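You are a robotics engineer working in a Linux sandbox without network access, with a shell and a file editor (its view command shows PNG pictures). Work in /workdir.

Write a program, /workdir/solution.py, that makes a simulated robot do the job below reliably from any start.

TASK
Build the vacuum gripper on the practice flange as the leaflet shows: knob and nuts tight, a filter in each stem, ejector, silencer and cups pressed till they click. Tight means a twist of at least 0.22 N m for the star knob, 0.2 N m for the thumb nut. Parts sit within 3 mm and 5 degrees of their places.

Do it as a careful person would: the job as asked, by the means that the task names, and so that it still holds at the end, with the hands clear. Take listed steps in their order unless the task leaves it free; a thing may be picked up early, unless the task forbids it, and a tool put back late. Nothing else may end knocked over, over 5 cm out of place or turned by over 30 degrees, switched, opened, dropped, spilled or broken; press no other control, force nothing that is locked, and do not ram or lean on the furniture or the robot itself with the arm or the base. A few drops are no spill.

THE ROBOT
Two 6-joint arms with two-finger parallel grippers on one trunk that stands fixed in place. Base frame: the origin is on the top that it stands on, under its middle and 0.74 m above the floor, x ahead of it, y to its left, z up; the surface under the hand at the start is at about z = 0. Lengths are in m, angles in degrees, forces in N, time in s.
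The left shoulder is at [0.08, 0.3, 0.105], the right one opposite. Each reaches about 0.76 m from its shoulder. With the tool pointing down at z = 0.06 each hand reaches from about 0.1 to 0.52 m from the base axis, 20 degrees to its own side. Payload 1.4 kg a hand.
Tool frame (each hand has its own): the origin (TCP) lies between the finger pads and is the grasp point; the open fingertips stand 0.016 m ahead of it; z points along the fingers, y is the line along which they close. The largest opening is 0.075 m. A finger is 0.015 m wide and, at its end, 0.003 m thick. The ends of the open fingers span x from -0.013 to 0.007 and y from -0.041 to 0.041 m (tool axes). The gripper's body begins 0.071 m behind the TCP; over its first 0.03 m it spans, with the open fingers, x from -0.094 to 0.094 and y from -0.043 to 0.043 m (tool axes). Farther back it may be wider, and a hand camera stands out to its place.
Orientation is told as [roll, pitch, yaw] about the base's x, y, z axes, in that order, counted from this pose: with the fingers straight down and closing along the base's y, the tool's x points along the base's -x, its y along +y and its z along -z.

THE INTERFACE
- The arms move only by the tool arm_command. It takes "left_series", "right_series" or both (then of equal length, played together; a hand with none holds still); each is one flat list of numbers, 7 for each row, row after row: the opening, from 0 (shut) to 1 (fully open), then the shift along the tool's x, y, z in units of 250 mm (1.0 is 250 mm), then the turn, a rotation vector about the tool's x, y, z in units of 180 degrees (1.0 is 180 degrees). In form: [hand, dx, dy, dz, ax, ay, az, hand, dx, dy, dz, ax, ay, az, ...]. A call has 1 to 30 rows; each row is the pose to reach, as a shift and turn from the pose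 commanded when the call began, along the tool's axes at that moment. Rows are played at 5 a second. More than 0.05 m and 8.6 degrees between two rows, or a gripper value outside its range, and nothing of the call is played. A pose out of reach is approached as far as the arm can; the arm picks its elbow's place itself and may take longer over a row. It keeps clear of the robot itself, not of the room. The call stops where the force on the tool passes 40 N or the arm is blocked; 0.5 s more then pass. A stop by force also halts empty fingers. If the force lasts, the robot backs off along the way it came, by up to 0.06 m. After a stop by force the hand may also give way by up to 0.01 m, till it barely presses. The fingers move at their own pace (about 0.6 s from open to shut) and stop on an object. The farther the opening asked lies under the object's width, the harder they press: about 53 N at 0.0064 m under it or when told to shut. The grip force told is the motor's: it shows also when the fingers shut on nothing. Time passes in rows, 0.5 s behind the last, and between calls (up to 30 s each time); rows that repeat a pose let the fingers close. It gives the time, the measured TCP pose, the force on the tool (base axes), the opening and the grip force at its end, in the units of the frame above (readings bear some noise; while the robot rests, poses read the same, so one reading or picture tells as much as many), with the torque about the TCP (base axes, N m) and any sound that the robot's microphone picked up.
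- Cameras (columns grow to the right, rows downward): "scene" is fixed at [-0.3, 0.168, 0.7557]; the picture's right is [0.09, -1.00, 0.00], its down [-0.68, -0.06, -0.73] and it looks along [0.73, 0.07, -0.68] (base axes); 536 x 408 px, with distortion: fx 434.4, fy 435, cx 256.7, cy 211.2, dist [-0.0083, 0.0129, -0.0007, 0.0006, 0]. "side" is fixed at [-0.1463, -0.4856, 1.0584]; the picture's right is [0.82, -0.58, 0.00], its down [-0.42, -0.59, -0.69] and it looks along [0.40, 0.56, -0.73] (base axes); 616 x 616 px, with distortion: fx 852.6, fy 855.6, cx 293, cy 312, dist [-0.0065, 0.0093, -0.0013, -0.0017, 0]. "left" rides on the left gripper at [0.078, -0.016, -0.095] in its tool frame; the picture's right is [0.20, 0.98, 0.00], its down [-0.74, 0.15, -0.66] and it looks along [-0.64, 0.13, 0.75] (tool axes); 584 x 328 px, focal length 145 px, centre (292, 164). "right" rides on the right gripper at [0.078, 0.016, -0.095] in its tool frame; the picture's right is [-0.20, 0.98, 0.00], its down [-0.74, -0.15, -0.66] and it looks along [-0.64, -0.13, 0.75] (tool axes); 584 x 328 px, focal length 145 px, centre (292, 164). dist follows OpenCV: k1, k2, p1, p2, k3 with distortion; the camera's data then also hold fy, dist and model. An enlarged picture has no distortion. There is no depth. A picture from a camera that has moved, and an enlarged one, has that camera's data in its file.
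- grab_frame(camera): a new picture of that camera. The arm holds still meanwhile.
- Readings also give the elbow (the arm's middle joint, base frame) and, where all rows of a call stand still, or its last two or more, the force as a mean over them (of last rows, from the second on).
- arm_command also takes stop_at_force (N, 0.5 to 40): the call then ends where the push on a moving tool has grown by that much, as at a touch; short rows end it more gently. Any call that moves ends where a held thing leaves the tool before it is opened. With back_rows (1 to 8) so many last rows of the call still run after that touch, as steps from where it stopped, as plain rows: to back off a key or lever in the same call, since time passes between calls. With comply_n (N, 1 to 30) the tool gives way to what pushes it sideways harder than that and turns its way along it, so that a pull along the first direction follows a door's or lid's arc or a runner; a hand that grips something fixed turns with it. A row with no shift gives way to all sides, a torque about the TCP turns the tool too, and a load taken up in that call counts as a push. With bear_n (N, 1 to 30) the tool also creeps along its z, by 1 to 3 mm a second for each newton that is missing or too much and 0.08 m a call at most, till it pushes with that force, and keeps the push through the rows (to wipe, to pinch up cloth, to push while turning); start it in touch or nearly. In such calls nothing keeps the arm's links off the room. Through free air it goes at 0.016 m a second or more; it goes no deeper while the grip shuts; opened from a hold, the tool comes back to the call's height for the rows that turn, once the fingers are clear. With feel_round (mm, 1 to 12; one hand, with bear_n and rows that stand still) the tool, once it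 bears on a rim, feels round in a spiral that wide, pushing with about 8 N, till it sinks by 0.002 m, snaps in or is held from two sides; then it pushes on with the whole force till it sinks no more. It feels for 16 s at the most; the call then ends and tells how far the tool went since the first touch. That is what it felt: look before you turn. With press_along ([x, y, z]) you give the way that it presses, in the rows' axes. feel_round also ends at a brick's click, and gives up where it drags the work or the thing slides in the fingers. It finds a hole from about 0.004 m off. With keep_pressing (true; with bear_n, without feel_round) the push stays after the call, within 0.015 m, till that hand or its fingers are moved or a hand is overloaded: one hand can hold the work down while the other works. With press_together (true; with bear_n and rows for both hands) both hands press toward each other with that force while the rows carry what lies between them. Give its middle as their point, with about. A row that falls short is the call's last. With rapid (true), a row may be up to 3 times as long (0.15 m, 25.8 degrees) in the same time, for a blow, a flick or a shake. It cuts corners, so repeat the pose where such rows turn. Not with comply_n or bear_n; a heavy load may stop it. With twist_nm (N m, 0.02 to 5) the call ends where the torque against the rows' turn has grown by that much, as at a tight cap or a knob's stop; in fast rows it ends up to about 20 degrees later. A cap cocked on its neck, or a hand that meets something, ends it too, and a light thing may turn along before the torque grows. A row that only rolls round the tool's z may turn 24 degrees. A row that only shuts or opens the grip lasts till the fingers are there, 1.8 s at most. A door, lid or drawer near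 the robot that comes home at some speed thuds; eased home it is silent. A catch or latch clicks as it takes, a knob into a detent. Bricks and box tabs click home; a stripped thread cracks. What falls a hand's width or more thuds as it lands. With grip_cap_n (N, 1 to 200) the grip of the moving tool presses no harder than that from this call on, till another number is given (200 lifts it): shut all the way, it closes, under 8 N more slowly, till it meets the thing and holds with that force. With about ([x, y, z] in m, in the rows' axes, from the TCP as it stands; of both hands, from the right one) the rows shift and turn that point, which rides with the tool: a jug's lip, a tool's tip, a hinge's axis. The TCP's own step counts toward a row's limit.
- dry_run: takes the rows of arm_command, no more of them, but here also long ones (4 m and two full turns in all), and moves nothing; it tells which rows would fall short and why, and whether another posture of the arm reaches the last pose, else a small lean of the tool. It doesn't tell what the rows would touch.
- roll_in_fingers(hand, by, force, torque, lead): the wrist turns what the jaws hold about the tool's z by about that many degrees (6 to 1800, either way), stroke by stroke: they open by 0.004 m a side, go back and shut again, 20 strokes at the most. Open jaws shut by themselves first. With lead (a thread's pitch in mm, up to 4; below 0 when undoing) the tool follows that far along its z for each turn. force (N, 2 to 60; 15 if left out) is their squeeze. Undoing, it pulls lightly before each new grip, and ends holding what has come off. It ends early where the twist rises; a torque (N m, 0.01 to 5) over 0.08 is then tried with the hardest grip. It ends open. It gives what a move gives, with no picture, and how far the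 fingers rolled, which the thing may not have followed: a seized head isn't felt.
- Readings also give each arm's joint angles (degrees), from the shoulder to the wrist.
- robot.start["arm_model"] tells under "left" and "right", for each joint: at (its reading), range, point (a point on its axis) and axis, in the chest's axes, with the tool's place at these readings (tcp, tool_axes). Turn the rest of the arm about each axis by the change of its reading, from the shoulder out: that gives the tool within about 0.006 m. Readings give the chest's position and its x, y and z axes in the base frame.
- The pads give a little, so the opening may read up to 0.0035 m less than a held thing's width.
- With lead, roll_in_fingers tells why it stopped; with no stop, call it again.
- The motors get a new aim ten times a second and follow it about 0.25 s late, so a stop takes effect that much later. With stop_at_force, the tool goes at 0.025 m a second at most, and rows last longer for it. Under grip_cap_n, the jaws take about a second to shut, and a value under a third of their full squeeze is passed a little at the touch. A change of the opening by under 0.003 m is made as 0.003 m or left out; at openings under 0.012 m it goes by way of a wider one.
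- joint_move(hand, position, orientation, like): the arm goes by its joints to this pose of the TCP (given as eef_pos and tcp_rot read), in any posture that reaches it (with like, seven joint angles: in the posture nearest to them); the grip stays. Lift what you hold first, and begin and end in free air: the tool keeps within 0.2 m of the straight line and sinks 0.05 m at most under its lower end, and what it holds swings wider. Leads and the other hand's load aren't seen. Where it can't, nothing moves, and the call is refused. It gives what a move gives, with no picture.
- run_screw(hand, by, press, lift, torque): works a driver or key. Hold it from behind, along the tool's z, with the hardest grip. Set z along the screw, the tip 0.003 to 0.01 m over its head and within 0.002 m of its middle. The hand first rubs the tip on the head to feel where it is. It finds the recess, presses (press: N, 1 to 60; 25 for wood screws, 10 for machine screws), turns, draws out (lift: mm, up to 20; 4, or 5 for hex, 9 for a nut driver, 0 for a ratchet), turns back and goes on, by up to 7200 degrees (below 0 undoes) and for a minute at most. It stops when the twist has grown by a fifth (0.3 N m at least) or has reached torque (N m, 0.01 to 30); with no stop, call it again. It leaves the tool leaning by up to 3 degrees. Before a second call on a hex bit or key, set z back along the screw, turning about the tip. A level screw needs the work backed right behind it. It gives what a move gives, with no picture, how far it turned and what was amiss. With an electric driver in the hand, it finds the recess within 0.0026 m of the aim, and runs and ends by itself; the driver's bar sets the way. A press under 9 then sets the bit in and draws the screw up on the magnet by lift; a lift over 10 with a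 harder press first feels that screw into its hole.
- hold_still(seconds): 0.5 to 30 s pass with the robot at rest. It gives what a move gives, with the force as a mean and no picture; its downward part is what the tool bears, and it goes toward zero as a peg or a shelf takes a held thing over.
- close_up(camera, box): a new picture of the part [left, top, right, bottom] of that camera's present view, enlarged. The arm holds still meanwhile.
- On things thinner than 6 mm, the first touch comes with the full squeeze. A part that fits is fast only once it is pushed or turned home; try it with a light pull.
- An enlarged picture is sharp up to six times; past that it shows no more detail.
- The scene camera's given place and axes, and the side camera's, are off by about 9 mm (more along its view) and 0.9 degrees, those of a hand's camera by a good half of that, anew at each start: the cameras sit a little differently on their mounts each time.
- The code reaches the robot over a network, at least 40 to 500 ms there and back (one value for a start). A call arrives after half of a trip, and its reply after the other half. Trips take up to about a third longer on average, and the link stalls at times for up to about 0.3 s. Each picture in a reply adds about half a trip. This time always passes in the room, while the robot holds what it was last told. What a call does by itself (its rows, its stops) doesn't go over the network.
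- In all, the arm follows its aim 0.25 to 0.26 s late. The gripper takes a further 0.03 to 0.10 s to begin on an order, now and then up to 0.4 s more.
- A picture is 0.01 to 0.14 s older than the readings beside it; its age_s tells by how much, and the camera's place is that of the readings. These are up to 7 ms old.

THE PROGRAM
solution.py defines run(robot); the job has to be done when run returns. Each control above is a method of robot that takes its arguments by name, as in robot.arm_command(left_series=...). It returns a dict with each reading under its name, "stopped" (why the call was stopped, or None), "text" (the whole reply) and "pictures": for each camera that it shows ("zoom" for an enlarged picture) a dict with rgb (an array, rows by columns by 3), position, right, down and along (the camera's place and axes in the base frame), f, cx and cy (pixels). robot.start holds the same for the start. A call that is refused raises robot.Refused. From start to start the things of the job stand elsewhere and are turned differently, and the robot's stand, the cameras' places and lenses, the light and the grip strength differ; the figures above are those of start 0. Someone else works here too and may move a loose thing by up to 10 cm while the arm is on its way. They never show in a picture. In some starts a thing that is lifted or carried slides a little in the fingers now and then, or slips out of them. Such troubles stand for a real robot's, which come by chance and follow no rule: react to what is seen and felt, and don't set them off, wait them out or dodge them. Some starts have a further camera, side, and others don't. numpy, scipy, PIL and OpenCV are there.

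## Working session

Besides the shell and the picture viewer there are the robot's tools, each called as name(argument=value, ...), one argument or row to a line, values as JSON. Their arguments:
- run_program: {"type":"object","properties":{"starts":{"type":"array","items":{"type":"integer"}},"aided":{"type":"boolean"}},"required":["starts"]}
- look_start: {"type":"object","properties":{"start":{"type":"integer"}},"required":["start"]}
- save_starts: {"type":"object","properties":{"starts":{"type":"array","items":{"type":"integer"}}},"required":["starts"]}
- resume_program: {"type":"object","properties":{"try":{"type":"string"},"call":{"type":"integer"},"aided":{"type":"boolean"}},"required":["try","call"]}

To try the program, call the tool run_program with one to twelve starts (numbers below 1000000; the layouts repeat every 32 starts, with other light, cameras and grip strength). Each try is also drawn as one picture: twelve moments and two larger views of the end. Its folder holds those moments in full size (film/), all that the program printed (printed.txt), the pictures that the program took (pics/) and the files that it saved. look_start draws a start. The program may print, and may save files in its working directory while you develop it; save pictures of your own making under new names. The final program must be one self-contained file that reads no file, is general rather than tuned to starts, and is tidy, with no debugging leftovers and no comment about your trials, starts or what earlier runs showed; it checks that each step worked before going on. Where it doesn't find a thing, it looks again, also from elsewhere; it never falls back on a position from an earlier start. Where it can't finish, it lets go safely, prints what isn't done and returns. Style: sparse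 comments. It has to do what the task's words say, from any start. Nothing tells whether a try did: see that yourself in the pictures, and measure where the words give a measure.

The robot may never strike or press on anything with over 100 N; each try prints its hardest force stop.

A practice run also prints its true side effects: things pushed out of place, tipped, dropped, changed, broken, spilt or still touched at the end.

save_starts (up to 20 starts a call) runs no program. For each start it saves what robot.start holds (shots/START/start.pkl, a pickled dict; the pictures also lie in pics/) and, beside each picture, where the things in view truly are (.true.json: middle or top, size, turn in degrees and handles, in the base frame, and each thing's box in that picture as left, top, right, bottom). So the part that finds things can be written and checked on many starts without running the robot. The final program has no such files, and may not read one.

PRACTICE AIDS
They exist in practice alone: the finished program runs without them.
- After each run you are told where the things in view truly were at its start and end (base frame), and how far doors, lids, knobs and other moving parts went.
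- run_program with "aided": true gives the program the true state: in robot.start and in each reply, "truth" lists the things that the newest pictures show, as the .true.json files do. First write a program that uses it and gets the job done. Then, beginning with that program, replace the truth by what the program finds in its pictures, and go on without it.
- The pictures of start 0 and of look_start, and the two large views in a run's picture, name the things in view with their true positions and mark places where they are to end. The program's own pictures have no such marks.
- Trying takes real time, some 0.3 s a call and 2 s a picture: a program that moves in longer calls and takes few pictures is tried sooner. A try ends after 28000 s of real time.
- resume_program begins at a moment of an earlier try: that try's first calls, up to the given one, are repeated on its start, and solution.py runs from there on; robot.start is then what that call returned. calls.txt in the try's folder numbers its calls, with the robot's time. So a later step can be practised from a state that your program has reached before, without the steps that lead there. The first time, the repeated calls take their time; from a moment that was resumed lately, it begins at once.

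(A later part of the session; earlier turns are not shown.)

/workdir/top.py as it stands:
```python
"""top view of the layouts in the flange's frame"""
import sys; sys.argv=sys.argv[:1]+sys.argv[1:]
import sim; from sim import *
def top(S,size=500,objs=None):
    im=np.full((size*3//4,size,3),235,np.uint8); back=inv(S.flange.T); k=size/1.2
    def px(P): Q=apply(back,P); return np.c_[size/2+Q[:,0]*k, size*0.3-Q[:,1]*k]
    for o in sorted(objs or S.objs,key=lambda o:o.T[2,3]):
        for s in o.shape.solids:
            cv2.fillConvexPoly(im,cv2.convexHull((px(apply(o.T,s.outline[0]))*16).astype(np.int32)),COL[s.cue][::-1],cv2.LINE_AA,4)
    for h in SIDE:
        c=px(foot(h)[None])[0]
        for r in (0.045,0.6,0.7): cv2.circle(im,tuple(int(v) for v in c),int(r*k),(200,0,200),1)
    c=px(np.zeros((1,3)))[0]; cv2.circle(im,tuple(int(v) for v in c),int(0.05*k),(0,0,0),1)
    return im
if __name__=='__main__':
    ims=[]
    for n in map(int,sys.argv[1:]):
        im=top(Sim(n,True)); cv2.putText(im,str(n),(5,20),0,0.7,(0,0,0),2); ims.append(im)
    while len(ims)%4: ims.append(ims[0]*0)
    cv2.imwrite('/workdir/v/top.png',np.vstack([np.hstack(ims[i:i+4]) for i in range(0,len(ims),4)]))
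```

```bash
cd /workdir; cat src/skills.py
```

```text
# ---------------------------------------------------------------- handling one part

STATIONS = [(0, -0.03), (0.2, 0.03), (-0.25, -0.05), (0.16, -0.15), (-0.27, 0.12), (0.36, -0.08), (0, -0.2), (0.4, 0.08),
            (-0.42, 0), (0.36, -0.25), (-0.25, -0.2), (0, 0.12)]
PECKS = np.array([(0, 0)] * 3 + [(1.1, 0), (-1.1, 0), (0, 1.1), (0, -1.1), (1.5, 1.5), (-1.5, -1.5), (1.5, -1.5), (-1.5, 1.5)]) * MM
SEEN, UNSEEN = 0.45, 0.3
LEANING = spread(1.2, 0.7, 11)


def in_hand(along, across, swing):
    """Spread of a held part: it may sit off along and across the pads (mm) and swing between them (degrees)."""
    return np.diag([along * MM, across * MM, along * MM, *np.radians([0.5, swing, 0.5])])


class Worker:
    """One arm that finds, takes and fits parts."""

    def __init__(self, cell, arm):
        self.cell, self.arm = cell, arm
        self.fitted, self.leaflet_fit, self.begun = cell.all('flange'), 0.33, False
        self.home = self.taken_at = None
        self.pockets = [(kind, pose(np.array(at) * MM)) for kind, at in POCKETS]

    def bodies(self, *but):
        return [t.body() for t in self.cell.things if t not in but and t is not self.arm.held]

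    def loose(self, kind=None):
        return [t for t in self.cell.things if kind in (None, t.kind) and t not in self.fitted and t is not self.arm.held]

    def go(self, T, width=None):
        if width is not None:
            self.arm.grip = width / OPENING
        self.arm.play(Room(self.arm, self.bodies()).route(self.arm.joints(T)))

    def look(self, part, margin=0.025, camera=None, play=None, things=None):
        """The part's support in a close-up, or None if too little of it shows."""
        suspect = part
        if play is None and part.parent in self.loose('tray'):
            suspect, play = part.parent, spread(4, 0, 0, 2)
        elif play is None and part is self.arm.held:
            play = in_hand(3, 1 if part.kind == 'cup' else 0.3, 5)
        elif play is None:
            play = spread(5, 0.3, 0.2, 4 * (part.kind in OBLONG or toppled(part.T)))
        at, radius = apply(part.T, part.shape.top * UP / 2), part.shape.radius if camera else min(part.shape.radius, 0.05)
        view = self.cell.snap(camera or self.arm.camera, at, radius + margin)
        if part is self.arm.held and not camera:
            self.follow_slide(view, part)
        return self.cell.match(view, suspect, play, things).get(part)

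    def follow_slide(self, view, part):
        """A held part that doesn't show in its place is sought lower down, as far as the fingers could still hold it."""
        belief, tool, before = self.cell.belief, self.arm.T, (part.local, self.cell.belief.P.copy())
        if self.cell.fit(view, [part], wide=False).support[0] > 0.55:
            return
        down, found = -tool[2, :3] * [1, 0, 1], []
        belief.loosen(part, np.column_stack([in_hand(1, 0.3, 1.5), np.r_[0.0025 * down, 0, 0, 0]]))
        for drop in np.arange(0, min(part.shape.top - PARTS[part.kind].floor, 0.021), 0.005):
            part.local = pose(drop * down) @ before[0]
            fit = self.cell.fit(view, [part])
            found.append((fit.support[0] * min(1, fit.count[0] / 40) - 5 * drop, drop, inv(tool) @ fit.bodies[0].T))
        note('   slid', np.array([f[0] for f in found]))
        support, _, part.local = max(found)
        if support < 0.6:
            part.local, belief.P = before

    def look_again(self, part, camera=None):
        """Looks for a part alone, which may have shifted or come to lean in its pocket."""
        return self.look(part, 0.04, camera, LEANING if part.parent else None, [part])

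    def overlook(self, p, height=0.14):
        """Takes the hand's camera to where it sees a point."""
        arm, room = self.arm, Room(self.arm, self.bodies())
        ahead = rz(arm.bearing(p))[:, 0]
        for back, tilt in itertools.product((0.02, 0.06, -0.04, 0.1, 0.15, 0.2, 0.25, 0.3), np.radians([5, 20, 35, -10])):
            T = pose(p * [1, 1, 0] - back * ahead + height * UP, tool_axes(arm.bearing(p), tilt))
            if room.strain(T, OPENING, limit=0.2) < 0.2:
                return self.go(T, OPENING)
        raise Trouble('a place cannot be overlooked')

    def lacking(self):
        return [kind for kind, count in COUNTS.items() if len(self.cell.all(kind)) < count]

    def forget(self, thing):
        if thing.kind == 'tray':
            self.pockets = [(t.kind, t.local) for t in self.cell.things if t.parent is thing]
        self.cell.forget(thing)

    def scan(self, camera, around):
        """Looks over a camera's whole view, drops what has gone and takes in what is new."""
        cell = self.cell
        view = cell.snap(camera)
        seen = cell.match(view)
        if self.leaflet_fit < 0.6:
            fit, T = find_leaflet(cell, view)
            note('leaflet', camera.name, '%.2f' % fit, show(T))
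            if fit > self.leaflet_fit:
                self.leaflet_fit, cell.leaflets = fit, [T]
        for thing in self.loose():
            if thing in cell.things and seen.get(thing, 1) < SEEN and view.free(view.project(thing.p)):
                support = self.look_again(thing, camera)
                if support is not None and support < UNSEEN and not thing.parent:
                    note('gone', thing.kind, show(thing.T))
                    self.forget(thing)
        leads = []
        for kind in self.lacking():
            view.T = camera.T
            if kind in RESTS and self.begun:
                leads += self.leads(view, kind, around) if cell.all('tray') else []
            elif kind in STOCK:
                for T in candidates(cell, view, kind, COUNTS[kind] + 2):
                    thing = kind in self.lacking() and confirm(cell, camera, kind, T)
                    if thing: note('found', kind, camera.name, show(thing.T))
                    for rider, local in self.pockets if thing and kind == 'tray' else ():
                        cell.add(rider, local.copy(), thing, spread(0.4, 0.2, 0.2))
        for lead in leads:
            self.follow(lead)

    def leads(self, view, kind, around):
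        """Bodies that a camera takes for parts of a kind that have gone astray. Pale ones show only from near."""
        if RESTS[kind].colour == 'pale':
            view = self.cell.snap(view.camera, around, 0.11)
            self.cell.match(view)
        fits = (identify(self.cell, view.camera, kind, p) for p in stray_patches(self.cell, view, kind))
        return [fit.bodies[0] for fit in itertools.islice(filter(None, fits), COUNTS[kind] - len(self.cell.all(kind)))]

    def follow(self, lead):
        """Looks down on a lead from near, and takes the part in as it shows from there."""
        if lead.kind in self.lacking():
            with contextlib.suppress(Trouble):
                self.overlook(lead.middle(), lead.middle()[2] + 0.08)
            self.cell.look(self.arm.camera)
            fit = identify(self.cell, self.arm.camera, lead.kind, lead.middle(), 5 if RESTS[lead.kind].colour == 'pale' else -10)
            if fit and all(np.linalg.norm(t.body().middle() - fit.bodies[0].middle()) > 0.01 for t in self.cell.all(lead.kind)):
                admit(self.cell, fit)
                note('found stray', lead.kind, show(self.cell.things[-1].T))

    def search(self, near=None):
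        """Looks for what is lacking, from one place after another."""
        places = [apply(self.fitted[0].T, [x, y, 0]) for x, y in STATIONS]
        if near is not None:
            places = sorted(places + [near * [1, 1, 0]], key=lambda p: math.hypot(*(p - near)[:2]))
        for p in places:
            if not self.lacking():
                return
            try:
                self.overlook(p)
            except Trouble as trouble:
                note('no view', trouble)
                continue
            for camera in [self.arm.camera] + self.cell.fixed:
                if self.lacking() or len(self.cell.leaflets) > 1:
                    self.scan(camera, p)

    def lose(self, part):
        place, tray = part.p, part.parent if part.parent in self.loose('tray') else None
        self.forget(tray if tray and (self.look(tray, camera=self.arm.camera) or 0) < SEEN else part)
        self.search(place)
        raise Trouble(f'the {part.kind} was not where it had been')

    def take(self, part, hold):
        """Comes down on a part and shuts the fingers on it."""
        arm, sizes, before = self.arm, PARTS[part.kind], part.T @ hold
        self.go(raised(before, HOVER), sizes.opening)
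        if (self.look(part, 0.055) or 0) < SEEN and part not in self.fitted and (self.look_again(part) or 0) < UNSEEN:
            self.lose(part)
        if (np.linalg.norm(gap(before, part.T @ hold).reshape(2, 3), axis=1) > (0.012, 0.15)).any():
            raise Trouble(f'the {part.kind} has shifted')
        arm.line(raised(part.T @ hold, 0.027))
        arm.settle(raised(part.T @ hold, 0.025), 0.003, 1)
        self.look(part)
        arm.line(part.T @ hold)
        arm.settle(part.T @ hold, 0.0015)
        note('take', part.kind, gap(arm.T, part.T @ hold)[:3] * 1e3, arm.force)
        arm.set_width(0, grip_cap_n=15 if part.kind == 'cup' else 200)
        if not 0.75 * sizes.width < arm.width < sizes.width + 0.008:
            raise Trouble(f'the fingers missed the {part.kind}')
        self.home = Seat(part.kind, part.local, part.parent, sizes.entry if part.parent else 0.0)
        self.home.grip, self.taken_at = Grip(0, hold), arm.T
        local = inv(arm.T) @ part.T
        square = rot(np.cross(local[:3, :3] @ hold[:3, 1], [0, 1, 0]))
        self.cell.belief.attach(part, arm.tool, pose(local[:3, 3] * [1, 0, 1], square @ local[:3, :3]), in_hand(1.2, 0.3, 1.5))
        arm.held = part
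        note('took', part.kind, arm.width, show(part.local))

    def lift(self, part):
        arm = self.arm
        arm.line(pose(0.015 * (UP if toppled(part.T) else part.T[:3, 2])) @ arm.T, 0.005)
        arm.rise(HOVER - 0.015)
        if self.home.parent in self.loose('tray'):
            self.cell.belief.loosen(self.home.parent, spread(0.3, 0, 0, 0.1))
        self.look(part)
        note('lifted', show(part.local), arm.force)

    def insert(self, part, seat):
        """Lowers the held part into its seat, lined up by eye; where it meets a rim, it tries again a little aside."""
        arm, entry = self.arm, seat.entry
        rest = PARTS[part.kind].rest if seat.final else 0.0

        def over(height, aside=(0, 0)):
            T = seat.T @ pose(R=rz(seat.grip.turn)) @ inv(part.local)
            return pose(rz(math.atan2(T[1, 1], T[0, 1]) - math.pi / 2) @ [*aside, height]) @ T

        def depth():
            note('  at', show(inv(seat.T) @ part.T), arm.force)
            return part.p[2] - seat.p[2]

        self.go(over(entry + APPROACH))
        self.look(part, 0.06)
        for attempt, aside in enumerate(PECKS):
            if entry:
                arm.line(over(entry + 0.007, aside))
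                arm.settle(over(entry + 0.005, aside), 0.001, 1)
                for camera in self.cell.fixed if attempt == 1 or part.kind in OBLONG else ():
                    self.look(part, camera=camera)
                for _ in range(2):
                    self.look(part)
                    if arm.off(over(entry + 0.005, aside)) < 0.0007:
                        break
                    arm.settle(over(entry + 0.005, aside), 0.0007)
                depth()
                arm.line(over(entry - 0.010, aside), 0.0025)
                if depth() > entry - 0.004:
                    continue
            arm.line(over(rest - 0.005, aside), 0.003)
            if depth() < rest + 0.0025 or not entry:
                return arm.line(raised(arm.T, -0.002))
        arm.line(over(entry + 0.02))
        raise Trouble(f'the {part.kind} does not go in')

    def put_back(self, part):
        """Returns the held part to where it was taken: by eye, or else as the hand stood then."""
        try:
            self.arm.rise(0.03)
            self.insert(part, self.home)
        except Trouble:
            self.go(raised(self.taken_at, HOVER))
            self.arm.settle(raised(self.taken_at, self.home.entry + 0.01), 0.001)
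            self.arm.line(self.taken_at, 0.004)

    def leave(self, seat):
        """From here on the held part counts as standing in the seat."""
        part, self.arm.held = self.arm.held, None
        oblong = part.kind in OBLONG
        if seat.parent:
            local = seat.local @ pose(R=rz(seat.grip.turn))
            height = np.clip(part.p[2] - seat.p[2], 0, PARTS[part.kind].rest if seat.final else 0)
            self.cell.belief.attach(part, seat.parent, raised(local, height), spread(0.4, 2, 1, 1.2 * oblong))
        else:
            R = seat.T[:3, :3] if toppled(seat.T) else rz(yaw_of(part.T))
            self.cell.belief.attach(part, None, pose([*part.p[:2], seat.p[2]], R), spread(3, 0.3, 0.2, 2 * oblong))

    def let_go(self, kind):
        self.arm.set_width(PARTS[kind].opening)
        self.arm.rise(0.035)

    def screw(self, seat):
        """Runs the gripped part down its thread, stroke by stroke, and tightens it."""
        arm, part, grip = self.arm, seat.part, seat.grip
        (pitch, tight), opening = THREADS[part.kind], PARTS[part.kind].opening
        hold = inv(part.local)
        self.leave(seat)

        def at(angle, push=0.0):
            return arm.joints(raised(seat.T @ pose(R=rz(grip.turn - angle)) @ hold, part.local[2, 3] - seat.local[2, 3] - push))

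        def arc(a, b, push=0.0):
            return [at(angle, push) for angle in (*np.linspace(a, b, 2 + int(abs(b - a) / 0.13))[1:], b)]

        def turned():
            y = (seat.T @ pose(R=rz(grip.turn)) @ hold)[:3, 1]
            return (math.atan2(y[1], y[0]) - math.atan2(arm.T[1, 1], arm.T[0, 1]) + 1) % (2 * math.pi) - 1

        snug = False
        for stroke in range(round(9 * 2 * math.pi / grip.stroke) + 4):
            angle, twists = 0.0, []
            if not snug:
                snug = arm.play(arc(0, grip.stroke, 0.001), twist_nm=0.25) or arm.twist(seat.p) > 0.25
                angle = turned()
            while snug and angle < grip.stroke - (0.07 if twists else min(1.0, grip.stroke / 2)):
                angle += 0.07
                arm.play([at(angle)] * 2)
                twists.append(arm.twist(seat.p))
                if np.mean(([0] + twists)[-2:]) > tight or len(twists) >= 10 and np.mean(twists[-6:]) > 0.73 * tight:
                    note('tight', np.array(twists))
                    return arm.play([at(turned())])
                snug = len(twists) < 6 or np.mean(twists[-4:]) > 0.12
            note('stroke', stroke, '%.0f' % math.degrees(angle), snug, '%.2f' % arm.twist(seat.p), np.array(twists), arm.force, arm.width, show(part.local))
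            part.local[2, 3] = max(seat.local[2, 3], part.local[2, 3] - pitch * angle / (2 * math.pi))
            self.cell.belief.loosen(part, spread(0, 0.3))
            if twists:
                arm.play([at(turned())])
            arm.set_width(opening)
            hold = grip.hold
            arm.play(arc(angle, 0)[1::2] + [at(0)] * 2, rapid=True)
            if stroke % 5 < 2:
                self.look(part, play=spread(0.3, 3, 1))
                arm.play([at(0)] * 2)
            arm.set_width(0)
            if arm.width < 0.75 * PARTS[part.kind].width:
                raise Trouble(f'the fingers missed the {part.kind}')
        raise Trouble(f'the {part.kind} does not get tight')

    def press(self, seat):
        """Presses the gripped part home; if it slides in the fingers instead, their tips press on its top."""
        arm, part, cell = self.arm, seat.part, self.cell
        self.leave(seat)
        arm.set_width(0, grip_cap_n=200)
        arm.press(seat.p)
        if not cell.clicked():
            self.let_go(part.kind)
            self.look(part, play=spread(0.5, 3, 2))
            hold = seat.grip.hold
            tips = pose(part.p + (part.shape.top - PARTS[part.kind].floor) * UP, rz(yaw_of(part.T))) @ hold
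            arm.set_width(0.026 if part.kind == 'cup' else 0.004)
            arm.settle(raised(tips, 0.006), 0.001)
            arm.line(raised(tips, -0.006 if part.kind == 'cup' else -0.002), 0.002)
            arm.press(seat.p)
            arm.rise(0.012)
        if not cell.clicked():
            raise Trouble(f'the {part.kind} does not click')

    def drag(self, keeper, way):
        """Hooks a keeper that lies too far to be gripped and draws it nearer."""
        arm = self.arm

        def hook(height):
            return hook_pose(arm, hook_point(arm, keeper) + height * UP, *way.angles)

        for _ in range(3):
            self.go(nudged(hook(0.05), np.r_[-0.03 * rz(arm.bearing(keeper.p))[:, 0], 0, 0, 0]), 0.03)
            if (self.look(keeper, 0.07) or 0) < UNSEEN and (self.look(keeper, 0.03) or 0) < UNSEEN:
                self.lose(keeper)
            before, way = way.angles, plan_drag(arm, keeper, self.bodies(keeper), way.play / 2, way.angles[2])
            if not way:
                raise Trouble('the keeper cannot be hooked')
            if np.abs(np.subtract(before, way.angles)).max() < 0.2:
                break
        arm.set_width(0)
        arm.line(hook(0.022))
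        arm.settle(hook(0.02), 0.001, 1)
        self.look(keeper, 0.04)
        arm.settle(hook(0.015), 0.001)
        arm.line(hook(0), 0.004)
        dip, shift = 0.0, (hook_point(arm, keeper) - way.tips[0]) * [1, 1, 0]
        for tip in way.tips[1:]:
            arm.line(nudged(eased(arm, way.tips[0], tip, *way.angles), np.r_[shift - dip * UP, 0, 0, 0]), 0.007)
            dip = np.clip(dip + 0.6 * (apply(arm.T, HOOK)[2] - tip[2]), 0, 0.006)
            note('  drawn', tip * 1e3, apply(arm.T, HOOK) * 1e3, arm.force)
        arm.line(nudged(arm.T, np.r_[-0.012 * arm.T[:3, 2] + 0.004 * UP, 0, 0, 0]), 0.004)
        arm.rise(0.04)
        self.cell.forget(keeper)
        self.search(way.end[:3, 3])
```

```bash
cd /workdir; cat src/job.py; cat /tmp/tg.py
```

```text
# ---------------------------------------------------------------- the job

STEMS = [(i * STEM_AT[0], j * STEM_AT[1]) for i, j in CORNERS]
STUDS = [(-STUD_AT, 0), (STUD_AT, 0)]

# The leaflet's steps: the part, its places on the frame and its height over the frame's underside (mm).
STEPS = [('frame', [(0, 0)], 0), ('knob', [(0, 0)], FRAME_THICK), ('stem', STEMS, FRAME_THICK), ('keeper', STUDS, FRAME_THICK + COLLAR),
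         ('nut', STUDS, FRAME_THICK + COLLAR + KEEPER_THICK), ('silencer', [(-PORT_AT, 0)], FRAME_THICK),
         ('ejector', [(PORT_AT, 0)], FRAME_THICK), ('filter', STEMS, FRAME_THICK + 28), ('cup', STEMS, FRAME_THICK + 32)]
ORDER = [kind for kind, *_ in STEPS]
FETCH = ('keeper', 'cup', 'knob', 'nut', 'stem', 'filter', 'keeper')


def find_flange(cell):
    cameras = [arm.camera for arm in cell.arms] + cell.fixed
    views = [cell.view(camera, cell.robot.start['pictures'][camera.name]) for camera in cameras]
    for inward in (0, 35, -25, None):
        for view in views:
            for T in candidates(cell, view, 'flange', 3):
                if confirm(cell, view.camera, 'flange', T):
                    return cell.things[-1]
        if inward is not None:
            for arm in cell.arms:
                arm.play([np.radians([-SIDE[arm.hand] * inward, -10, 95, 85, 0, 0])] * 2)
            views = (cell.snap(camera) for camera in cameras)
    raise Trouble('the flange is nowhere to be seen')


def park(arm):
    """Folds an arm up, and turns it outward if there is room."""
    folded = np.r_[arm.aim[0], TUCKED[1], 0]
    arm.play([np.r_[arm.aim[0], TUCKED[1, 0], arm.aim[2:]], folded])
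    room = Room(arm, [t.body() for t in arm.cell.things])
    way = np.linspace(folded, np.r_[SIDE[arm.hand] * math.pi / 2, folded[1:]], 12)
    if all(room.crowding(q, arm.tool.model(q), OPENING, (0.08, 0.08)) < 0.1 for q in way):
        arm.play(way[-1:])
    arm.parked = True


class Builder(Worker):
    def __init__(self, cell, flange):
        self.main, self.helper = sorted(cell.arms, key=lambda arm: arm.away(flange.p))
        super().__init__(cell, self.main)
        self.seats = []
        for kind, places, z in STEPS:
            seats = [Seat(kind, pose(np.array([x, y, FLANGE_TOP + z]) * MM), flange, PARTS[kind].entry, True) for x, y in places]
            self.seats += sorted(seats, key=lambda seat: -self.arm.away(seat.p))

    def use(self, arm):
        """Parks the other arm, and lets this one's camera find its own fingers and the bench."""
        other = self.helper if arm is self.main else self.main
        if other.parked:
            return
        if other is self.arm:
            self.withdraw()
        park(other)
        if abs(arm.aim[0]) > 1.5:
            arm.play([np.r_[0, arm.aim[1:]]])
        self.arm, arm.parked = arm, False
        with contextlib.suppress(Trouble):
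            self.overlook(apply(self.fitted[0].T, [0, -0.12, 0]))
        for width in (0.05, OPENING):
            arm.set_width(width)
            self.cell.look(arm.camera, apply(arm.T, [-0.01, 0, 0]), 0.055, things=arm.fingers)
        if self.begun:
            self.cell.look(arm.camera)

    def prepare(self):
        self.use(self.main)
        self.search()
        self.begun = True

    def ahead(self, part, seat):
        """The bodies that will stand around when a part is due for a seat."""
        step = ORDER.index(seat.kind)
        return ([t.body() for t in self.cell.things if t is not part and (t in self.fitted or t.kind not in ORDER[:step + 1])]
                + [Body(s.kind, s.T) for s in self.seats if s is not seat and not s.part and ORDER.index(s.kind) <= step])

    def move(self, part, seat):
        self.take(part, seat.grip.hold)
        self.lift(part)
        self.insert(part, seat)

    def set_aside(self, part, seat, reserved=()):
        """Stands a part where it can be taken to its seat from. False if there is no such place."""
        now, then = self.bodies(part), self.ahead(part, seat)
        limits = [limit for limit in (0.6, 0.85) if taking_cost(self.arm, part.kind, part.T, now, limit) < math.inf]
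        spots = limits and free_spots(self.main, part, now + [Body(s.kind, s.T) for s in self.seats] + list(reserved))[:30]
        for limit, T in itertools.product(limits, spots):
            spot = Seat(part.kind, T)
            if plan(self.main, T, seat, then, then, 0.6).cost < math.inf:
                spot.grip = plan(self.arm, part.T, spot, now, now, limit)
                if spot.grip.cost < math.inf:
                    note('set aside', part.kind, show(part.T), '->', show(T), '%.2f' % spot.grip.cost)
                    self.move(part, spot)
                    self.leave(spot)
                    self.let_go(part.kind)
                    self.look(part)
                    return True
        return False

    def open_seat(self, kind):
        return next(s for s in self.seats if s.kind == kind and not s.part)

    def out_of_reach(self, part):
        """Whether a part could not be taken from where it stands once it is due."""
        seat = self.open_seat(part.kind)
        then = self.ahead(part, seat)
        return plan(self.arm, part.T, seat, then, then, 0.65).cost == math.inf

    def make_room(self):
        """Fetches the parts that lie too far, or that the growing gripper would put out of the hand's reach."""
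        for kind in FETCH:
            seat = self.open_seat(kind)
            for _ in range(8):
                parts = sorted(self.loose(kind), key=lambda t: self.arm.away(t.p))
                if not any(self.out_of_reach(t) and self.bring_near(t, seat) for t in parts):
                    break

    def handiest(self, parts, seat, limit):
        """The part that is best taken to a seat, or None; sets the seat's grip."""
        grips = [plan(self.arm, t.T, seat, self.bodies(t), self.bodies(t), limit) for t in parts]
        seat.grip, part = min(zip(grips, parts), key=lambda pair: pair[0].cost)
        if seat.grip.cost < math.inf: note('chose', self.arm.hand, part.kind, show(part.T), 'cost %.2f tilt %.0f' % (seat.grip.cost, 180 - math.degrees(lean_of(seat.grip.hold))), 'stroke %.0f' % math.degrees(seat.grip.stroke))
        return part if seat.grip.cost < math.inf else None

    def choose(self, seat):
        """A part for the seat, brought within reach if need be; the other arm helps where the main one cannot get at any."""
        for _ in range(8):
            self.use(self.main)
            if not self.loose(seat.kind):
                self.search()
            parts = sorted(self.loose(seat.kind), key=lambda t: self.arm.away(t.p))
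            if not parts:
                raise Trouble(f'no {seat.kind} is to be seen')
            part = self.handiest(parts, seat, 0.7)
            if not part and any(self.bring_near(t, seat) for t in parts):
                continue
            part, parts = part or self.handiest(parts, seat, 0.95), [t for t in parts if self.helper.away(t.p) < 0.62]
            if parts and not part:
                self.use(self.helper)
                self.overlook(parts[0].p)
                self.cell.look(self.arm.camera)
                part = self.handiest(parts, seat, 0.7)
            if part:
                return part
            if not any(self.bring_near(t, seat) for t in parts):
                break
        raise Trouble(f'no {seat.kind} can be brought to its place')

    def bring_near(self, part, seat):
        if toppled(part.T):
            return self.turn_up(part, seat)
        return self.set_aside(part, seat) or part.kind == 'keeper' and self.draw_near(part)

    def despite(self, part, planner):
        """The smallest groups of neighbours without which the planner finds a way for a part, each with that way."""
        near = sorted((t for t in self.loose() if t.kind in PARTS and t is not part), key=lambda t: np.linalg.norm(t.p - part.p))[:3]
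        enough = []
        for group in (group for size in range(3) for group in itertools.combinations(near, size)):
            way = not any(set(smaller) <= set(group) for smaller in enough) and planner(self.bodies(part, *group))
            if way:
                enough.append(group)
                yield group, way

    def clear(self, group, reserved):
        return any(not toppled(t.T) and self.set_aside(t, self.open_seat(t.kind), reserved) for t in group)

    def turn_up(self, part, seat):
        """Takes a toppled part one step toward standing, or clears a neighbour away. False if neither can be done."""
        then = self.ahead(part, seat)
        spots = free_spots(self.main, part, self.bodies(part) + [Body(s.kind, s.T) for s in self.seats])
        spots = [T[:3, 3] for T in itertools.islice((T for T in spots if plan(self.main, T, seat, then, then, 0.6).cost < math.inf), 0, 60, 2)]
        for group, spot in self.despite(part, lambda bodies: plan_turn(self.arm, part.body(), bodies, spots)):
            if not group:
                note('turn', part.kind, show(part.T), '->', show(spot.T), 'lean %.0f -> %.0f' % tuple(np.degrees([lean_of(part.T), lean_of(spot.T)])), 'tool', show(part.T @ spot.grip.hold), show(spot.T @ spot.grip.hold), '%.2f' % spot.grip.cost)
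                self.move(part, spot)
                self.leave(spot)
                self.forget(part)
                self.let_go(part.kind)
                self.search(spot.p)
                return True
            if self.clear(group, [part.body(), Body(part.kind, spot.T)]):
                return True
        return False

    def draw_near(self, keeper):
        """Drags a keeper, or clears a neighbour out of its way. False if neither can be done."""
        for play in (18, 0):
            for group, way in self.despite(keeper, lambda bodies: plan_drag(self.arm, keeper, bodies, play)):
                if not group:
                    note('drag', show(keeper.T), '->', show(way.end), np.degrees(way.angles), play)
                    self.drag(keeper, way)
                    return True
                if self.clear(group, [Body('keeper', pose(tip, way.end[:3, :3] @ rz(turn))) for tip in way.tips for turn in (0, 1.5)]):
                    return True
        return False

    def inspect(self, seat):
        """Checks that the part stands in its seat; the seats above it then go by it."""
        part, play = seat.part, spread(1, 4, 3, 2 * (seat.kind in OBLONG))
        support = self.look(part, 0.03, play=play) or 0
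        if support < SEEN:
            self.overlook(seat.p, seat.p[2] + 0.09)
            support = max(self.look(part, camera=camera, play=play) or 0 for camera in [self.arm.camera] + self.cell.fixed)
        miss = inv(seat.T) @ part.T
        note('inspect', part.kind, '%.2f' % support, show(miss))
        if support < UNSEEN or np.linalg.norm(miss[:3, 3]) > 0.0028 or lean_of(miss) > 0.07:
            if support < UNSEEN or part.kind not in THREADS:
                self.fitted.remove(part)
                seat.part = None
            if support < UNSEEN:
                self.lose(part)
            raise Trouble(f'the {part.kind} does not sit right')
        local = pose([*part.local[:2, 3], seat.local[2, 3]], rz(yaw_of(part.local)))
        self.cell.belief.attach(part, seat.parent, local, spread(0.25, 0.15, 0.2, 0.8 * (seat.kind in OBLONG)))
        for above in self.seats[self.seats.index(seat) + 1:]:
            if part.kind == 'frame' or part.kind == 'stem' and np.linalg.norm((above.p - seat.p)[:2]) < 0.005:
                above.local, above.parent = inv(seat.T @ pose(R=rz(seat.grip.turn))) @ above.T, part

    def fasten(self, seat):
        """Screws or presses a seated part home, with a new grip if it isn't held, and lets go of it."""
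        if not self.arm.held:
            hold = pressing_hold(self.arm, seat.part, self.bodies()) if seat.kind in SNAPS else None
            note('regrip', hold is not None and show(hold))
            if hold is not None:
                seat.grip = seat.grip._replace(hold=hold)
            self.take(seat.part, seat.grip.hold)
        if seat.kind in THREADS:
            self.screw(seat)
        elif seat.kind in SNAPS:
            self.press(seat)
        else:
            self.leave(seat)
        self.let_go(seat.kind)

    def fill(self, seat):
        if not seat.part:
            if seat is self.seats[0]:
                self.make_room()
            part = self.choose(seat)
            self.cell.heard.clear()
            self.move(part, seat)
            seat.part = part
            self.fitted.append(part)
            if seat.kind in SNAPS and not self.arm.can_press(self.arm.T, seat.p):
                self.leave(seat)
                self.let_go(seat.kind)
        if self.arm.held or not (seat.kind in SNAPS and self.cell.clicked()):
            self.fasten(seat)
        if seat.kind == 'knob':
            self.cell.belief.loosen(seat.parent, spread(0.2, 0, 0, 1.5))
        self.inspect(seat)
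        seat.done = True

    def recover(self, seat):
        """Frees the hand after a mishap: a part that is still held goes back to where it came from."""
        arm = self.arm
        part, arm.held = arm.held, None
        arm.aim, arm.bias = arm.aim + arm.bias, np.zeros(6)
        arm.play([arm.aim] * 2)
        if part and arm.width < 0.6 * PARTS[part.kind].width:
            self.forget(part)
        elif part:
            arm.held = part
            with contextlib.suppress(Trouble):
                if part is not seat.part:
                    self.put_back(part)
            self.leave(seat if part is seat.part else self.home)
        arm.set_width(max(arm.width + 0.008, PARTS[seat.kind].opening))
        arm.rise(0.04)
        if part and part not in self.cell.things:
            self.search(arm.tool.p)

    def build(self):
        for seat in self.seats:
            checkpoint(self, seat)
            for _ in range(8):
                if seat.done:
                    break
                try:
                    self.fill(seat)
                except Trouble as trouble:
                    print(f'{seat.kind}: {trouble}')
                    note('TROUBLE', trouble)
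                    seat.failed.append(seat.grip.tilt)
                    with contextlib.suppress(Trouble):
                        self.recover(seat)
            if not seat.done:
                raise Trouble(f'the {seat.kind} could not be fitted')

    def withdraw(self):
        arm = self.arm
        arm.play(Room(arm, self.bodies()).route(np.r_[arm.aim[0], TUCKED[0], 0]), OPENING)


def run(robot):
    cell, builder = Cell(robot), None
    try:
        builder = Builder(cell, find_flange(cell))
        builder.prepare()
        builder.build()
        print('The gripper is built.')
    except Trouble as trouble:
        missing = [seat.kind for seat in builder.seats if not seat.done] if builder else ORDER
        print(f'Giving up: {trouble}. Not fitted: {", ".join(missing)}.')
    if builder:
        with contextlib.suppress(Trouble):
            builder.withdraw()
import sys,time
sys.argv=['ts.py','057_start123','none']; exec(open('/workdir/ts.py').read())
for ck in (103,354):
    b=g['restore']('057_start123',ck); arm=b.arm
    k=max(b.loose('keeper'),key=lambda t:arm.away(t.p)); print(show(k.T),show(b.cell.leaflets[0]))
    bodies=b.bodies(k)
    if ck==103: bodies=[x for x in bodies if x.kind!='frame']
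    room=Room(arm,bodies)
    t=time.time(); a=plan_tug(arm,k,bodies); print(a and np.degrees(a),time.time()-t)
    for roll in (-92,92):
      print('roll',roll)
      for tilt in range(56,76,2):
        print(tilt,' '.join('%4.2f'%min(9.99,room.strain(corner_pose(arm,k,np.radians([s,tilt,roll])),0.028,(0,0.01))) for s in range(-32,33,4)))
```

```bash
cd /workdir; cat src/room.py; ls runs/057_start123/ runs/057_start123/film | head -60
```

```text
# ---------------------------------------------------------------- room for the arm

def balls(a, b, radius, n):
    return np.linspace([*a, radius], [*b, radius], n)


def placed(T, local):
    return np.column_stack([apply(T, local[:, :3]), local[:, 3]])


def lowest(spheres):
    return (spheres[:, 2] - spheres[:, 3]).min()


def apart(a, b):
    return (np.linalg.norm(a[:, None, :3] - b[:, :3], axis=2) - a[:, 3:] - b[:, 3]).min()


def rims(spheres, eye, margin):
    """For each ball, points round its outline as seen from the eye."""
    sight = spheres[:, :3] - eye
    a = np.cross(sight, [0.1, 0.2, 1])
    b = np.cross(sight, a)
    turn = np.linspace(0, 2 * math.pi, 12, endpoint=False)[:, None, None]
    ring = np.cos(turn) * a / np.linalg.norm(a, axis=1)[:, None] + np.sin(turn) * b / np.linalg.norm(b, axis=1)[:, None]
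    return np.moveaxis(spheres[:, :3] + ring * (spheres[:, 3:] + margin), 0, 1)


def finger_balls():
    z, x0, x1, y0, y1 = np.array(FINGER, float).T
    out = []
    for at in (11.5, 5, -2, -10, -18, -28, -38, -52):
        a, b, inner, outer = (np.interp(at, z, side) for side in (x0, x1, y0, y1))
        r = (outer - inner) / 2
        out.append(balls((a + r, inner + r, at), (b - r, inner + r, at), r, math.ceil((b - a) / (r + 5))))
    return np.vstack(out) * MM


FINGER_BALLS = finger_balls()
PALM_BALLS = np.vstack([balls((x, -32, -76), (x, 32, -76), 18, 4) for x in (-6, -31, -57, -82)]
                       + [balls((-44, 0, -105), (-44, 0, -150), 34, 3), [(-85, 0, -102, 22)]]) * MM
MAST = np.vstack([balls((0, 0, 0.01), (0, 0, 0.06), 0.052, 3), balls((-0.01, 0, 0.11), (-0.16, 0, 0.54), 0.028, 16),
                  [(-0.15, 0, 0.6, 0.04), (-0.11, 0, 0.66, 0.11)]])
WRIST_MOTOR = np.array([-0.06, 0, 0.06])


def body_balls(hand):
    """The hand behind its fingers, and its camera, as balls (x, y, z, radius) in the tool frame."""
    camera = camera_place(hand)
    return np.vstack([PALM_BALLS, balls((-0.015, 0, -0.135), camera, 0.01, 7), [*camera, 0.019]])


def sole_balls(hand):
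    """What meets the table first when the hand leans: the palm's corners, the fingers' heels and the camera."""
    corners = [(x, s * y, z, 0) for s in (-1, 1) for x, y, z in ((-94, 43, -71), (8, 43, -71), (-91, 23, -51))]
    return np.vstack([np.array(corners) * MM, [*camera_place(hand), 0.0145]])


def link_balls(hand, q):
    """Balls for the column and upper arm, and for the forearm and wrist."""
    base, shoulder, elbow, wrist, cross, _ = chain(hand, q)[0]
    crook = elbow + rz(q[0]) @ ry(q[1] + q[2]) @ [-0.06, 0, 0]
    motor = wrist + rz(q[0]) @ ry(q[1:4].sum()) @ WRIST_MOTOR
    heel, aside = base * [1, 1, 0.3], np.array([0, 0.06, 0])
    return (np.vstack([balls(heel - aside, heel + aside, 0.048, 2), balls(heel, base, 0.048, 3), balls(shoulder, elbow, 0.038, 7)]),
            np.vstack([balls(elbow, crook, 0.052, 2), balls(crook, wrist, 0.036, 6), balls(wrist, cross, 0.044, 3), [[*motor, 0.05]]]))


SAFE_LOW = np.maximum(LOW, np.radians([-180, -180, 32, -180, -180, -180]))
LIFTS = np.radians([6, 12, 20, 30])
TUCKED = np.radians([[5, 85, 80, 0], [-22, 75, 85, 0]])


class Room:
    """What an arm has to keep clear of, as boxes with rounded edges. A strain is 0 with room to spare and 1 at a touch."""

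    def __init__(self, arm, bodies):
        self.arm = arm
        solids = [(b.T, s) for b in list(bodies) + arm.cell.furniture() for s in b.shape.solids]
        spheres = np.vstack([MAST] + [a.balls() for a in arm.cell.arms if a.parked and a is not arm])
        self.centres = np.vstack([[apply(T, s.centre) for T, s in solids], spheres[:, :3]])
        self.axes = np.array([T[:3, :3] for T, _ in solids] + [np.eye(3)] * len(spheres))
        self.sizes = np.array([[*(s.half - s.corner), (s.z1 - s.z0) / 2, s.corner, 0] for _, s in solids]
                              + [[0, 0, 0, 0, r + 0.012] for r in spheres[:, 3]])
        self.body, self.sole, self.things = body_balls(arm.hand), sole_balls(arm.hand), slice(len(solids))

    def gaps(self, spheres, among=slice(None)):
        """From each box (rows) to each ball (columns)."""
        sizes = self.sizes[among]
        d = np.abs((spheres[:, :3] - self.centres[among, None]) @ self.axes[among]) - sizes[:, None, :3]
        x, y, z = d[..., 0], d[..., 1], d[..., 2]
        flat = np.hypot(np.maximum(x, 0), np.maximum(y, 0)) + np.minimum(np.maximum(x, y), 0) - sizes[:, 3:4]
        return np.hypot(np.maximum(flat, 0), np.maximum(z, 0)) + np.minimum(np.maximum(flat, z), 0) - sizes[:, 4:] - spheres[:, 3]

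    def clearance(self, points, among=slice(None)):
        return self.gaps(np.column_stack([points, np.zeros(len(points))]), among).min(0)

    def crowding(self, q, T, width, margins, load=None):
        """The strain of the arm and what it carries, given the margins wanted for the fingers and for the rest."""
        finger = FINGER_BALLS + [0, width / 2, 0, 0]
        tips = np.vstack([finger, finger * [1, -1, 1, 1]] + ([] if load is None else [load]))
        hand = placed(T, np.vstack([tips, self.body]))
        margin = np.where(np.arange(len(hand)) < len(tips), *margins)
        upper, fore = link_balls(self.arm.hand, q)
        coarse = self.gaps(np.vstack([placed(T, np.array([[-0.02, 0, -0.05, 0.17]])), upper[-5:], fore]))
        gaps = self.gaps(hand, coarse[:, 0] < 0).min(0, initial=1.0)
        level = lowest(placed(T, self.sole) if load is None else hand) / margins[1]
        own = min(apart(hand[len(tips):], upper) - 0.017, apart(hand[:len(tips)], upper[2:]) - 0.01) / 0.022
        return 1 - min(1.0, (gaps / margin).min(), level, coarse[:, 1:].min() / 0.035, own)

    def strain(self, T, width, rises=(0.0,), limit=math.inf):
        """The strain of a working pose and of those above it, with the joints' limits and the errors of a stretched elbow."""
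        worst = 0.0
        for rise in rises:
            U = raised(T, rise)
            q = self.arm.tool.joints_for(U)
            slack = -1.0 if q is None else min(3 * (q - SAFE_LOW)[2], (q - LOW).min() * 3, (HIGH - q).min() * 4) / 0.6
            if slack < 0 or any(np.abs(q - refused).max() < 0.08 for refused in self.arm.refused):
                return math.inf
            unsure = q[2] < 0.75 and (abs(self.arm.tool.true_joints(q) - q)[2] - 0.22) / 0.08
            worst = max(worst, 1 - slack, 0.25 - 0.57 * (q - SAFE_LOW)[2], unsure, self.crowding(q, U, width, (0.008, 0.018)))
            if worst > limit:
                break
        return worst

    def route(self, goal):
        """Joint vectors that lead to the goal with room to spare: straight, or by way of raised ones."""
        arm = self.arm
        load = np.zeros((0, 4))
        if arm.held:
            points = apply(arm.held.local, arm.held.shape.points[::1 + len(arm.held.shape.points) // 80])
            load = np.column_stack([points, np.zeros(len(points))])
        width = arm.width if arm.held else max(arm.width, arm.grip * OPENING)
        outs, ins = ([q] + [q - [0, a, 0, 0, 0, 0] for a in LIFTS] + [np.r_[q[0], tuck, q[5]] for tuck in TUCKED] for q in (arm.aim, goal))
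        stations, known = outs + ins, {}
        tips = [forward(arm.hand, q) for q in stations]

        def length(a, b):
            d = gap(tips[a], tips[b])
            return max(np.linalg.norm(d[:3]) / 0.04, np.linalg.norm(d[3:]) / 0.135)

        def strains(a, b):
            if (a, b) not in known:
                n = math.ceil(1.6 * length(a, b)) + 1
                path = np.linspace(stations[a], stations[b], n + 1)[1:n + (b != len(outs))]
                known[a, b] = [self.crowding(q, arm.tool.model(q), width, (0.03, 0.035), load) for q in path]
            return known[a, b]

        def legs(i, j):
            stops = list(dict.fromkeys([0, i, len(outs) + j, len(outs)]))
            return list(zip(stops, stops[1:]))

        best = (math.inf, None, None)
        ways = [legs(i, j) for i in range(len(outs)) for j in range(len(ins))]
        for rows, way in sorted((sum(length(*leg) + 1 for leg in way), way) for way in ways):
            if rows > best[0]:
                break
            met = np.array([0.0] + [s for leg in way for s in strains(*leg)])
            best = min(best, (rows + 40 * (met ** 4).sum() + 300 * (met > 0.9).sum(), met.max(), way))
        note('route', best[2], 'cost %.0f worst %.2f' % best[:2])
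        if best[1] > max(1, self.crowding(arm.aim, arm.tool.model(arm.aim), width, (0.03, 0.035), load)):
            raise Trouble('there is no free way')
        return [stations[b] for _, b in best[2] for _ in range(2)]
runs/057_start123/:
calls.txt
ck_103.pkl
ck_205.pkl
ck_22.pkl
ck_233.pkl
ck_271.pkl
ck_303.pkl
ck_327.pkl
ck_354.pkl
film
film.png
fits
log.pkl
notes.txt
pics
printed.txt
solution.py
texts.txt

runs/057_start123/film:
00_0s.png
01_25s.png
02_51s.png
03_87s.png
04_145s.png
05_184s.png
06_232s.png
07_290s.png
08_363s.png
09_499s.png
10_619s.png
11_760s.png
```

```bash
cd /workdir; cat src/arm.py
```

```text
# ---------------------------------------------------------------- the arms and the cameras

OPENING = 0.075
SHAKE = np.radians([0.8, 0.8, -1.0, 1.0, 0.5, 0.5])
FRICTION = np.radians([0.2, 0.35, 0.35, 0.35, 0.2, 0.2])
STIFFNESS = np.array([80, 80, 80, 10, 10, 10.0])
MOST_BIAS = math.radians(1.3)
PRESSES = (19, 21.5, 24, 26.5, 29, 31)
FADE = [1.1, -1.0, 0.9, -0.8, 0.7, -0.6, 0.5, -0.35, 0.2, 0, 0]
LEAFLET = pose([0, 0, 0.139], rx(math.radians(60)))
WALL = pose([0, 0.51, 0])


def shares(hand, a, b, pace):
    """Shares of the way between two joint vectors that keep each row within the robot's limits."""
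    n = 8 if np.abs(a - b).max() > 0.1 else 1
    probes = [forward(hand, a + (b - a) * k / n) for k in range(n + 1)]
    steps = np.array([gap(A, B) for A, B in zip(probes, probes[1:])])
    rows = max(np.linalg.norm(steps[:, :3], axis=1).max() / 0.04, np.linalg.norm(steps[:, 3:], axis=1).max() / 0.135)
    n = max(1, math.ceil(n * rows / pace))
    return np.arange(1, n + 1) / n


class Arm:
    def __init__(self, cell, hand):
        self.cell, self.hand, self.grip, self.held, self.parked, self.refused = cell, hand, 1.0, None, False, []
        belief, start = cell.belief, cell.robot.start
        self.tool = Tool(hand, *self.reading(start))
        belief.add(self.tool, self.tool.first_spread())
        self.camera = belief.add(Camera(hand, start['pictures'][hand], self.tool), spread(3.5, 3.5, 0.5, 0.5))
        self.fingers = [belief.add(Thing(kind, np.eye(4), self.tool), spread(0.1)) for kind in ('finger+', 'finger-')]
        self.take(start)
        self.bias = np.zeros(6)
        self.resume()

    def reading(self, reply):
        h = self.hand
        read, told = pose(reply[h + '_eef_pos'], rpy_to_R(reply[h + '_tcp_rot'])), joints_of(h, reply[h + '_joint angles'])
        q = inverse(h, read)
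        return read, q if q is not None and np.abs(q - told).max() < 0.01 else told

    def take(self, reply):
        h = self.hand
        self.cell.belief.moved(self.tool, *self.reading(reply))
        self.width = reply[h + '_gripper_width']
        self.force, self.torque = np.array(reply[h + '_wrist_force']), np.array(reply[h + '_wrist_torque'])
        for finger, sign in zip(self.fingers, (1, -1)):
            finger.local[1, 3] = sign * self.width / 2

    def resume(self):
        """The robot has taken its measured pose for the commanded one."""
        self.command, self.aim = self.tool.read, self.tool.q - self.bias

    @property
    def T(self):
        return self.tool.T

    def bearing(self, p):
        return math.atan2(p[1] - foot(self.hand)[1], p[0] - foot(self.hand)[0])

    def away(self, p):
        return math.hypot(*(p - foot(self.hand))[:2])

    def balls(self):
        return np.vstack([*link_balls(self.hand, self.tool.q), placed(self.T, body_balls(self.hand))])

    def twist(self, p):
        """Torque on the tool about the upright through a point."""
        return float((self.torque + np.cross(self.tool.p - p, self.force))[2])

    def joints(self, T):
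        q = self.tool.joints_for(T)
        if q is None or (q < LOW).any() or (q > HIGH).any():
            raise Trouble('a pose lies out of reach')
        return q

    def play(self, path, width=None, **options):
        """Commands a row for each joint vector, more where they lie far apart. True if a twist ended it."""
        if width is not None:
            self.grip = min(1.0, width / OPENING)
        rows, pace = [], 2 if options.get('rapid') else 1
        for a, b in zip([self.aim, *path], path):
            rows += [a + (b - a) * s for s in shares(self.hand, a + self.bias, b + self.bias, pace)]
        for k in range(0, len(rows), 30):
            series = []
            for q in rows[k:k + 30]:
                D = inv(self.command) @ forward(self.hand, q + self.bias)
                series += [self.grip, *(D[:3, 3] / 0.25), *(rotvec(D[:3, :3]) / math.pi)]
            reply = self.cell.call('arm_command', **{self.hand + '_series': [round(float(v), 6) for v in series]}, **options)
            self.command, self.aim = forward(self.hand, q + self.bias), q
            stopped = reply['stopped'] or reply.get(self.hand + ' hand out of reach, approached as far as the arm can')
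            if stopped:
                if 'measured one' not in stopped:
                    self.take_stand(reply)
                if 'would meet' in stopped:
                    self.refused.append(q)
                self.resume()
                if 'twist_nm' in options and 'torque' in stopped:
                    return True
                raise Trouble(f'the arm stopped ({stopped})')
        if self.held and self.width < 0.6 * PARTS[self.held.kind].width:
            raise Trouble(f'the {self.held.kind} left the fingers')
        return False

    def take_stand(self, reply):
        """Makes the measured pose the commanded one, after a call that left the two apart."""
        h = self.hand
        with contextlib.suppress(Trouble):
            self.cell.call('joint_move', hand=h, position=reply[h + '_eef_pos'], orientation=reply[h + '_tcp_rot'], like=reply[h + '_joint angles'])

    def straight(self, T, step):
        start = self.tool.model(self.aim)
        d = gap(start, T)
        n = max(1, math.ceil(max(np.linalg.norm(d[:3]) / step, np.linalg.norm(d[3:]) / 0.1)))
        return [self.joints(between(start, T, k / n)) for k in range(1, n + 1)]

    def line(self, T, step=0.012):
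        """A straight move, each joint led by as much as its friction holds it back."""
        path = self.straight(T, step)
        lead = FRICTION * np.tanh((path[-1] - self.tool.q) / FRICTION)
        self.play([q + lead for q in path + path[-1:]])

    def off(self, T):
        return np.linalg.norm(gap(self.T, T)[:3] * [1, 1, 0.4])

    def settle(self, T, within, tries=2):
        """Goes to a near pose with a fading shake, which leaves the joints in the middle of their friction."""
        for _ in range(tries):
            if self.off(T) < within:
                return
            *path, q = self.straight(T, 0.012)
            self.play(path + [q + a * SHAKE for a in FADE])
            miss = np.clip(self.bias + 0.7 * (q - self.tool.q), -MOST_BIAS, MOST_BIAS) - self.bias
            self.bias, self.aim = self.bias + miss, self.aim - miss

    def set_width(self, width, **options):
        self.play([self.aim], width, **options)

    def rise(self, height):
        """Goes up, drawing back as far as its reach demands."""
        back = rz(self.bearing(self.tool.p))[:, 0]
        for drawn in np.arange(0, 0.1, 0.005):
            T = nudged(raised(self.T, height), np.r_[-drawn * back, 0, 0, 0])
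            q = self.tool.joints_for(T)
            if q is not None and (q < HIGH).all() and (q > LOW).all():
                return self.line(T)
        self.play([self.aim - [0, height / 0.35, 0, 0, 0, 0]])

    def give(self, q, at):
        """How far the joints' springs yield for each newton that pushes up at a point."""
        points, axes, _ = chain(self.hand, q)
        return -turns(axes, at - points)[2] / STIFFNESS

    def can_press(self, T, at):
        """Whether the command for the hardest push from a pose stays near it, and clear of the arm itself."""
        q = self.tool.joints_for(T)
        if q is None:
            return False
        far = q + PRESSES[-1] * self.give(q, at)
        clear = apart(placed(forward(self.hand, far), body_balls(self.hand)), link_balls(self.hand, far)[0]) > 0.022
        return clear and abs(far - q)[3:5].max() < 0.35 and (far > LOW).all() and (far < HIGH).all()

    def press(self, at):
        """Pushes down at a point with growing force, through the joints' springs, till a click."""
        rest, before = self.tool.q - self.bias, 0
        give = self.give(rest, at)
        for force in PRESSES:
            self.play([rest + f * give for f in (*np.arange(before + 4, force, 4), force, force)])
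            before = force
            note('press', force, self.force, self.width, self.cell.heard)
            if self.cell.clicked():
                break
        self.play([rest + f * give for f in (0.6 * before, 0.3 * before, 0)])


class Cell:
    """The robot, and what it believes about itself and the things around it."""

    def __init__(self, robot):
        self.robot, self.belief, self.things, self.heard = robot, Belief(), [], []
        self.leaflets = [pose([x, 0.26, 0]) for x in (-0.06, 0.09)]
        pictures = robot.start['pictures']
        self.arms = [Arm(self, hand) for hand in SIDE]
        self.fixed = [self.belief.add(Camera(name, pictures[name]), spread(6, 6, 0.6, 0.6)) for name in ('side', 'scene') if name in pictures]

    def call(self, name, **arguments):
        try:
            reply = getattr(self.robot, name)(**arguments)
        except self.robot.Refused as refusal:
            raise Trouble(f'{name} was refused ({refusal})') from None
        if 'left_eef_pos' in reply:
            for arm in self.arms:
                arm.take(reply)
        if reply.get('heard'):
            self.heard.append(str(reply['heard']))
        return reply

    def clicked(self):
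        return any('snap' in sound or 'click' in sound for sound in self.heard)

    def add(self, kind, local, parent, doubt):
        self.things.append(self.belief.add(Thing(kind, local, parent), doubt))
        return self.things[-1]

    def forget(self, thing):
        for rider in [t for t in self.things if t.parent is thing]:
            self.forget(rider)
        self.things.remove(thing)
        self.belief.remove(thing)

    def all(self, kind):
        return [t for t in self.things if t.kind == kind]

    def furniture(self):
        """The arms' plinths, the wall behind the flange, and the leaflet wherever it may stand."""
        bodies = [Body('plinth', pose(foot(hand) * [1, 1, 0])) for hand in SIDE]
        for flange in self.all('flange'):
            bodies += [Body('wall', flange.T @ WALL)] + [Body('leaflet', flange.T @ T @ LEAFLET) for T in self.leaflets]
        return bodies

    def hands(self, but=()):
        return [b for arm in self.arms for b in [f.body() for f in arm.fingers if f not in but] + [Body('palm', arm.T)]]

    def view(self, camera, picture):
        view = View(picture, camera.lens.white)
        if camera.parent:
            self.belief.moved(camera.parent, camera.reading(view), camera.parent.q)
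        view.camera, view.T = camera, camera.T
        spheres = [MAST] + [link_balls(a.hand, a.tool.q)[0] if a.camera is camera else a.balls() for a in self.arms]
        view.blocked = view.outlines(rims(np.vstack(spheres), camera.p, 0.008))
        return view

    def snap(self, camera, at=None, radius=0.05):
        if at is None:
            return self.view(camera, self.call('grab_frame', camera=camera.name)['pictures'][camera.name])
        box = camera.box(at + radius * np.vstack([np.eye(3), -np.eye(3)]), 6)
        return self.view(camera, self.call('close_up', camera=camera.name, box=box)['pictures']['zoom'])

    def in_view(self, view, scale=0.0):
        """The things in the picture that show with at least so many pixels to the millimetre."""
        def shows(thing):
            C = apply(inv(view.T) @ thing.T, thing.shape.points)
            return ((C[:, 2] > 0.03) & view.free(view.pixels(C)) & (view.f[0] * MM > scale * np.linalg.norm(C, axis=1))).any()
        return [t for t in self.things if shows(t)]

    def fit(self, view, things, wide=True):
        others = [t.body() for t in self.in_view(view) if t not in things]
        return self.belief.fit(view, things, others + self.hands(things), wide)

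    def match(self, view, suspect=None, play=None, things=None):
        """Takes in what the view shows, and gives the support of each thing that should show; none has any in an unsound fit.
        A suspect thing may have shifted by the given play."""
        things = things or self.in_view(view, 0.3)
        if not things:
            return {}
        fit = self.fit(view, things)
        k = things.index(suspect) if suspect in things else None
        if k is not None and fit.count[k] >= 12 and fit.support[k] < 0.8:
            before = self.belief.P.copy()
            self.belief.loosen(suspect, play)
            other = self.fit(view, things)
            note('   loosened', suspect.kind, '%.2f -> %.2f' % (fit.support[k], other.support[k]))
            if other.sound() and other.support[k] > max(0.55, fit.support[k] + 0.15):
                fit = other
            else:
                self.belief.P = before
        draw(fit, things)
        if fit.sound():
            self.belief.accept(fit)
            view.T = view.camera.T
        return {t: s * fit.sound() for t, s, n in zip(things, fit.support, fit.count) if n >= 12}

    def look(self, camera, at=None, radius=0.05, **options):
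        return self.match(self.snap(camera, at, radius), **options)
```

```bash
cd /workdir; rm -f v/*.png; ls runs/057_start123/pics | head -12; python3 - <<'E'
from PIL import Image
import glob
im=Image.open(sorted(glob.glob('runs/057_start123/film/11*'))[0]); print(im.size)
im.save('v/a.png')
E
python3 top.py 27 2>&1 | tail -3; ls v
```

```text
000_left.json
000_left.png
000_right.json
000_right.png
000_scene.json
000_scene.png
000_side.json
000_side.png
001_zoom.json
001_zoom.png
006_zoom.json
006_zoom.png
(640, 400)
a.png
top.png
```

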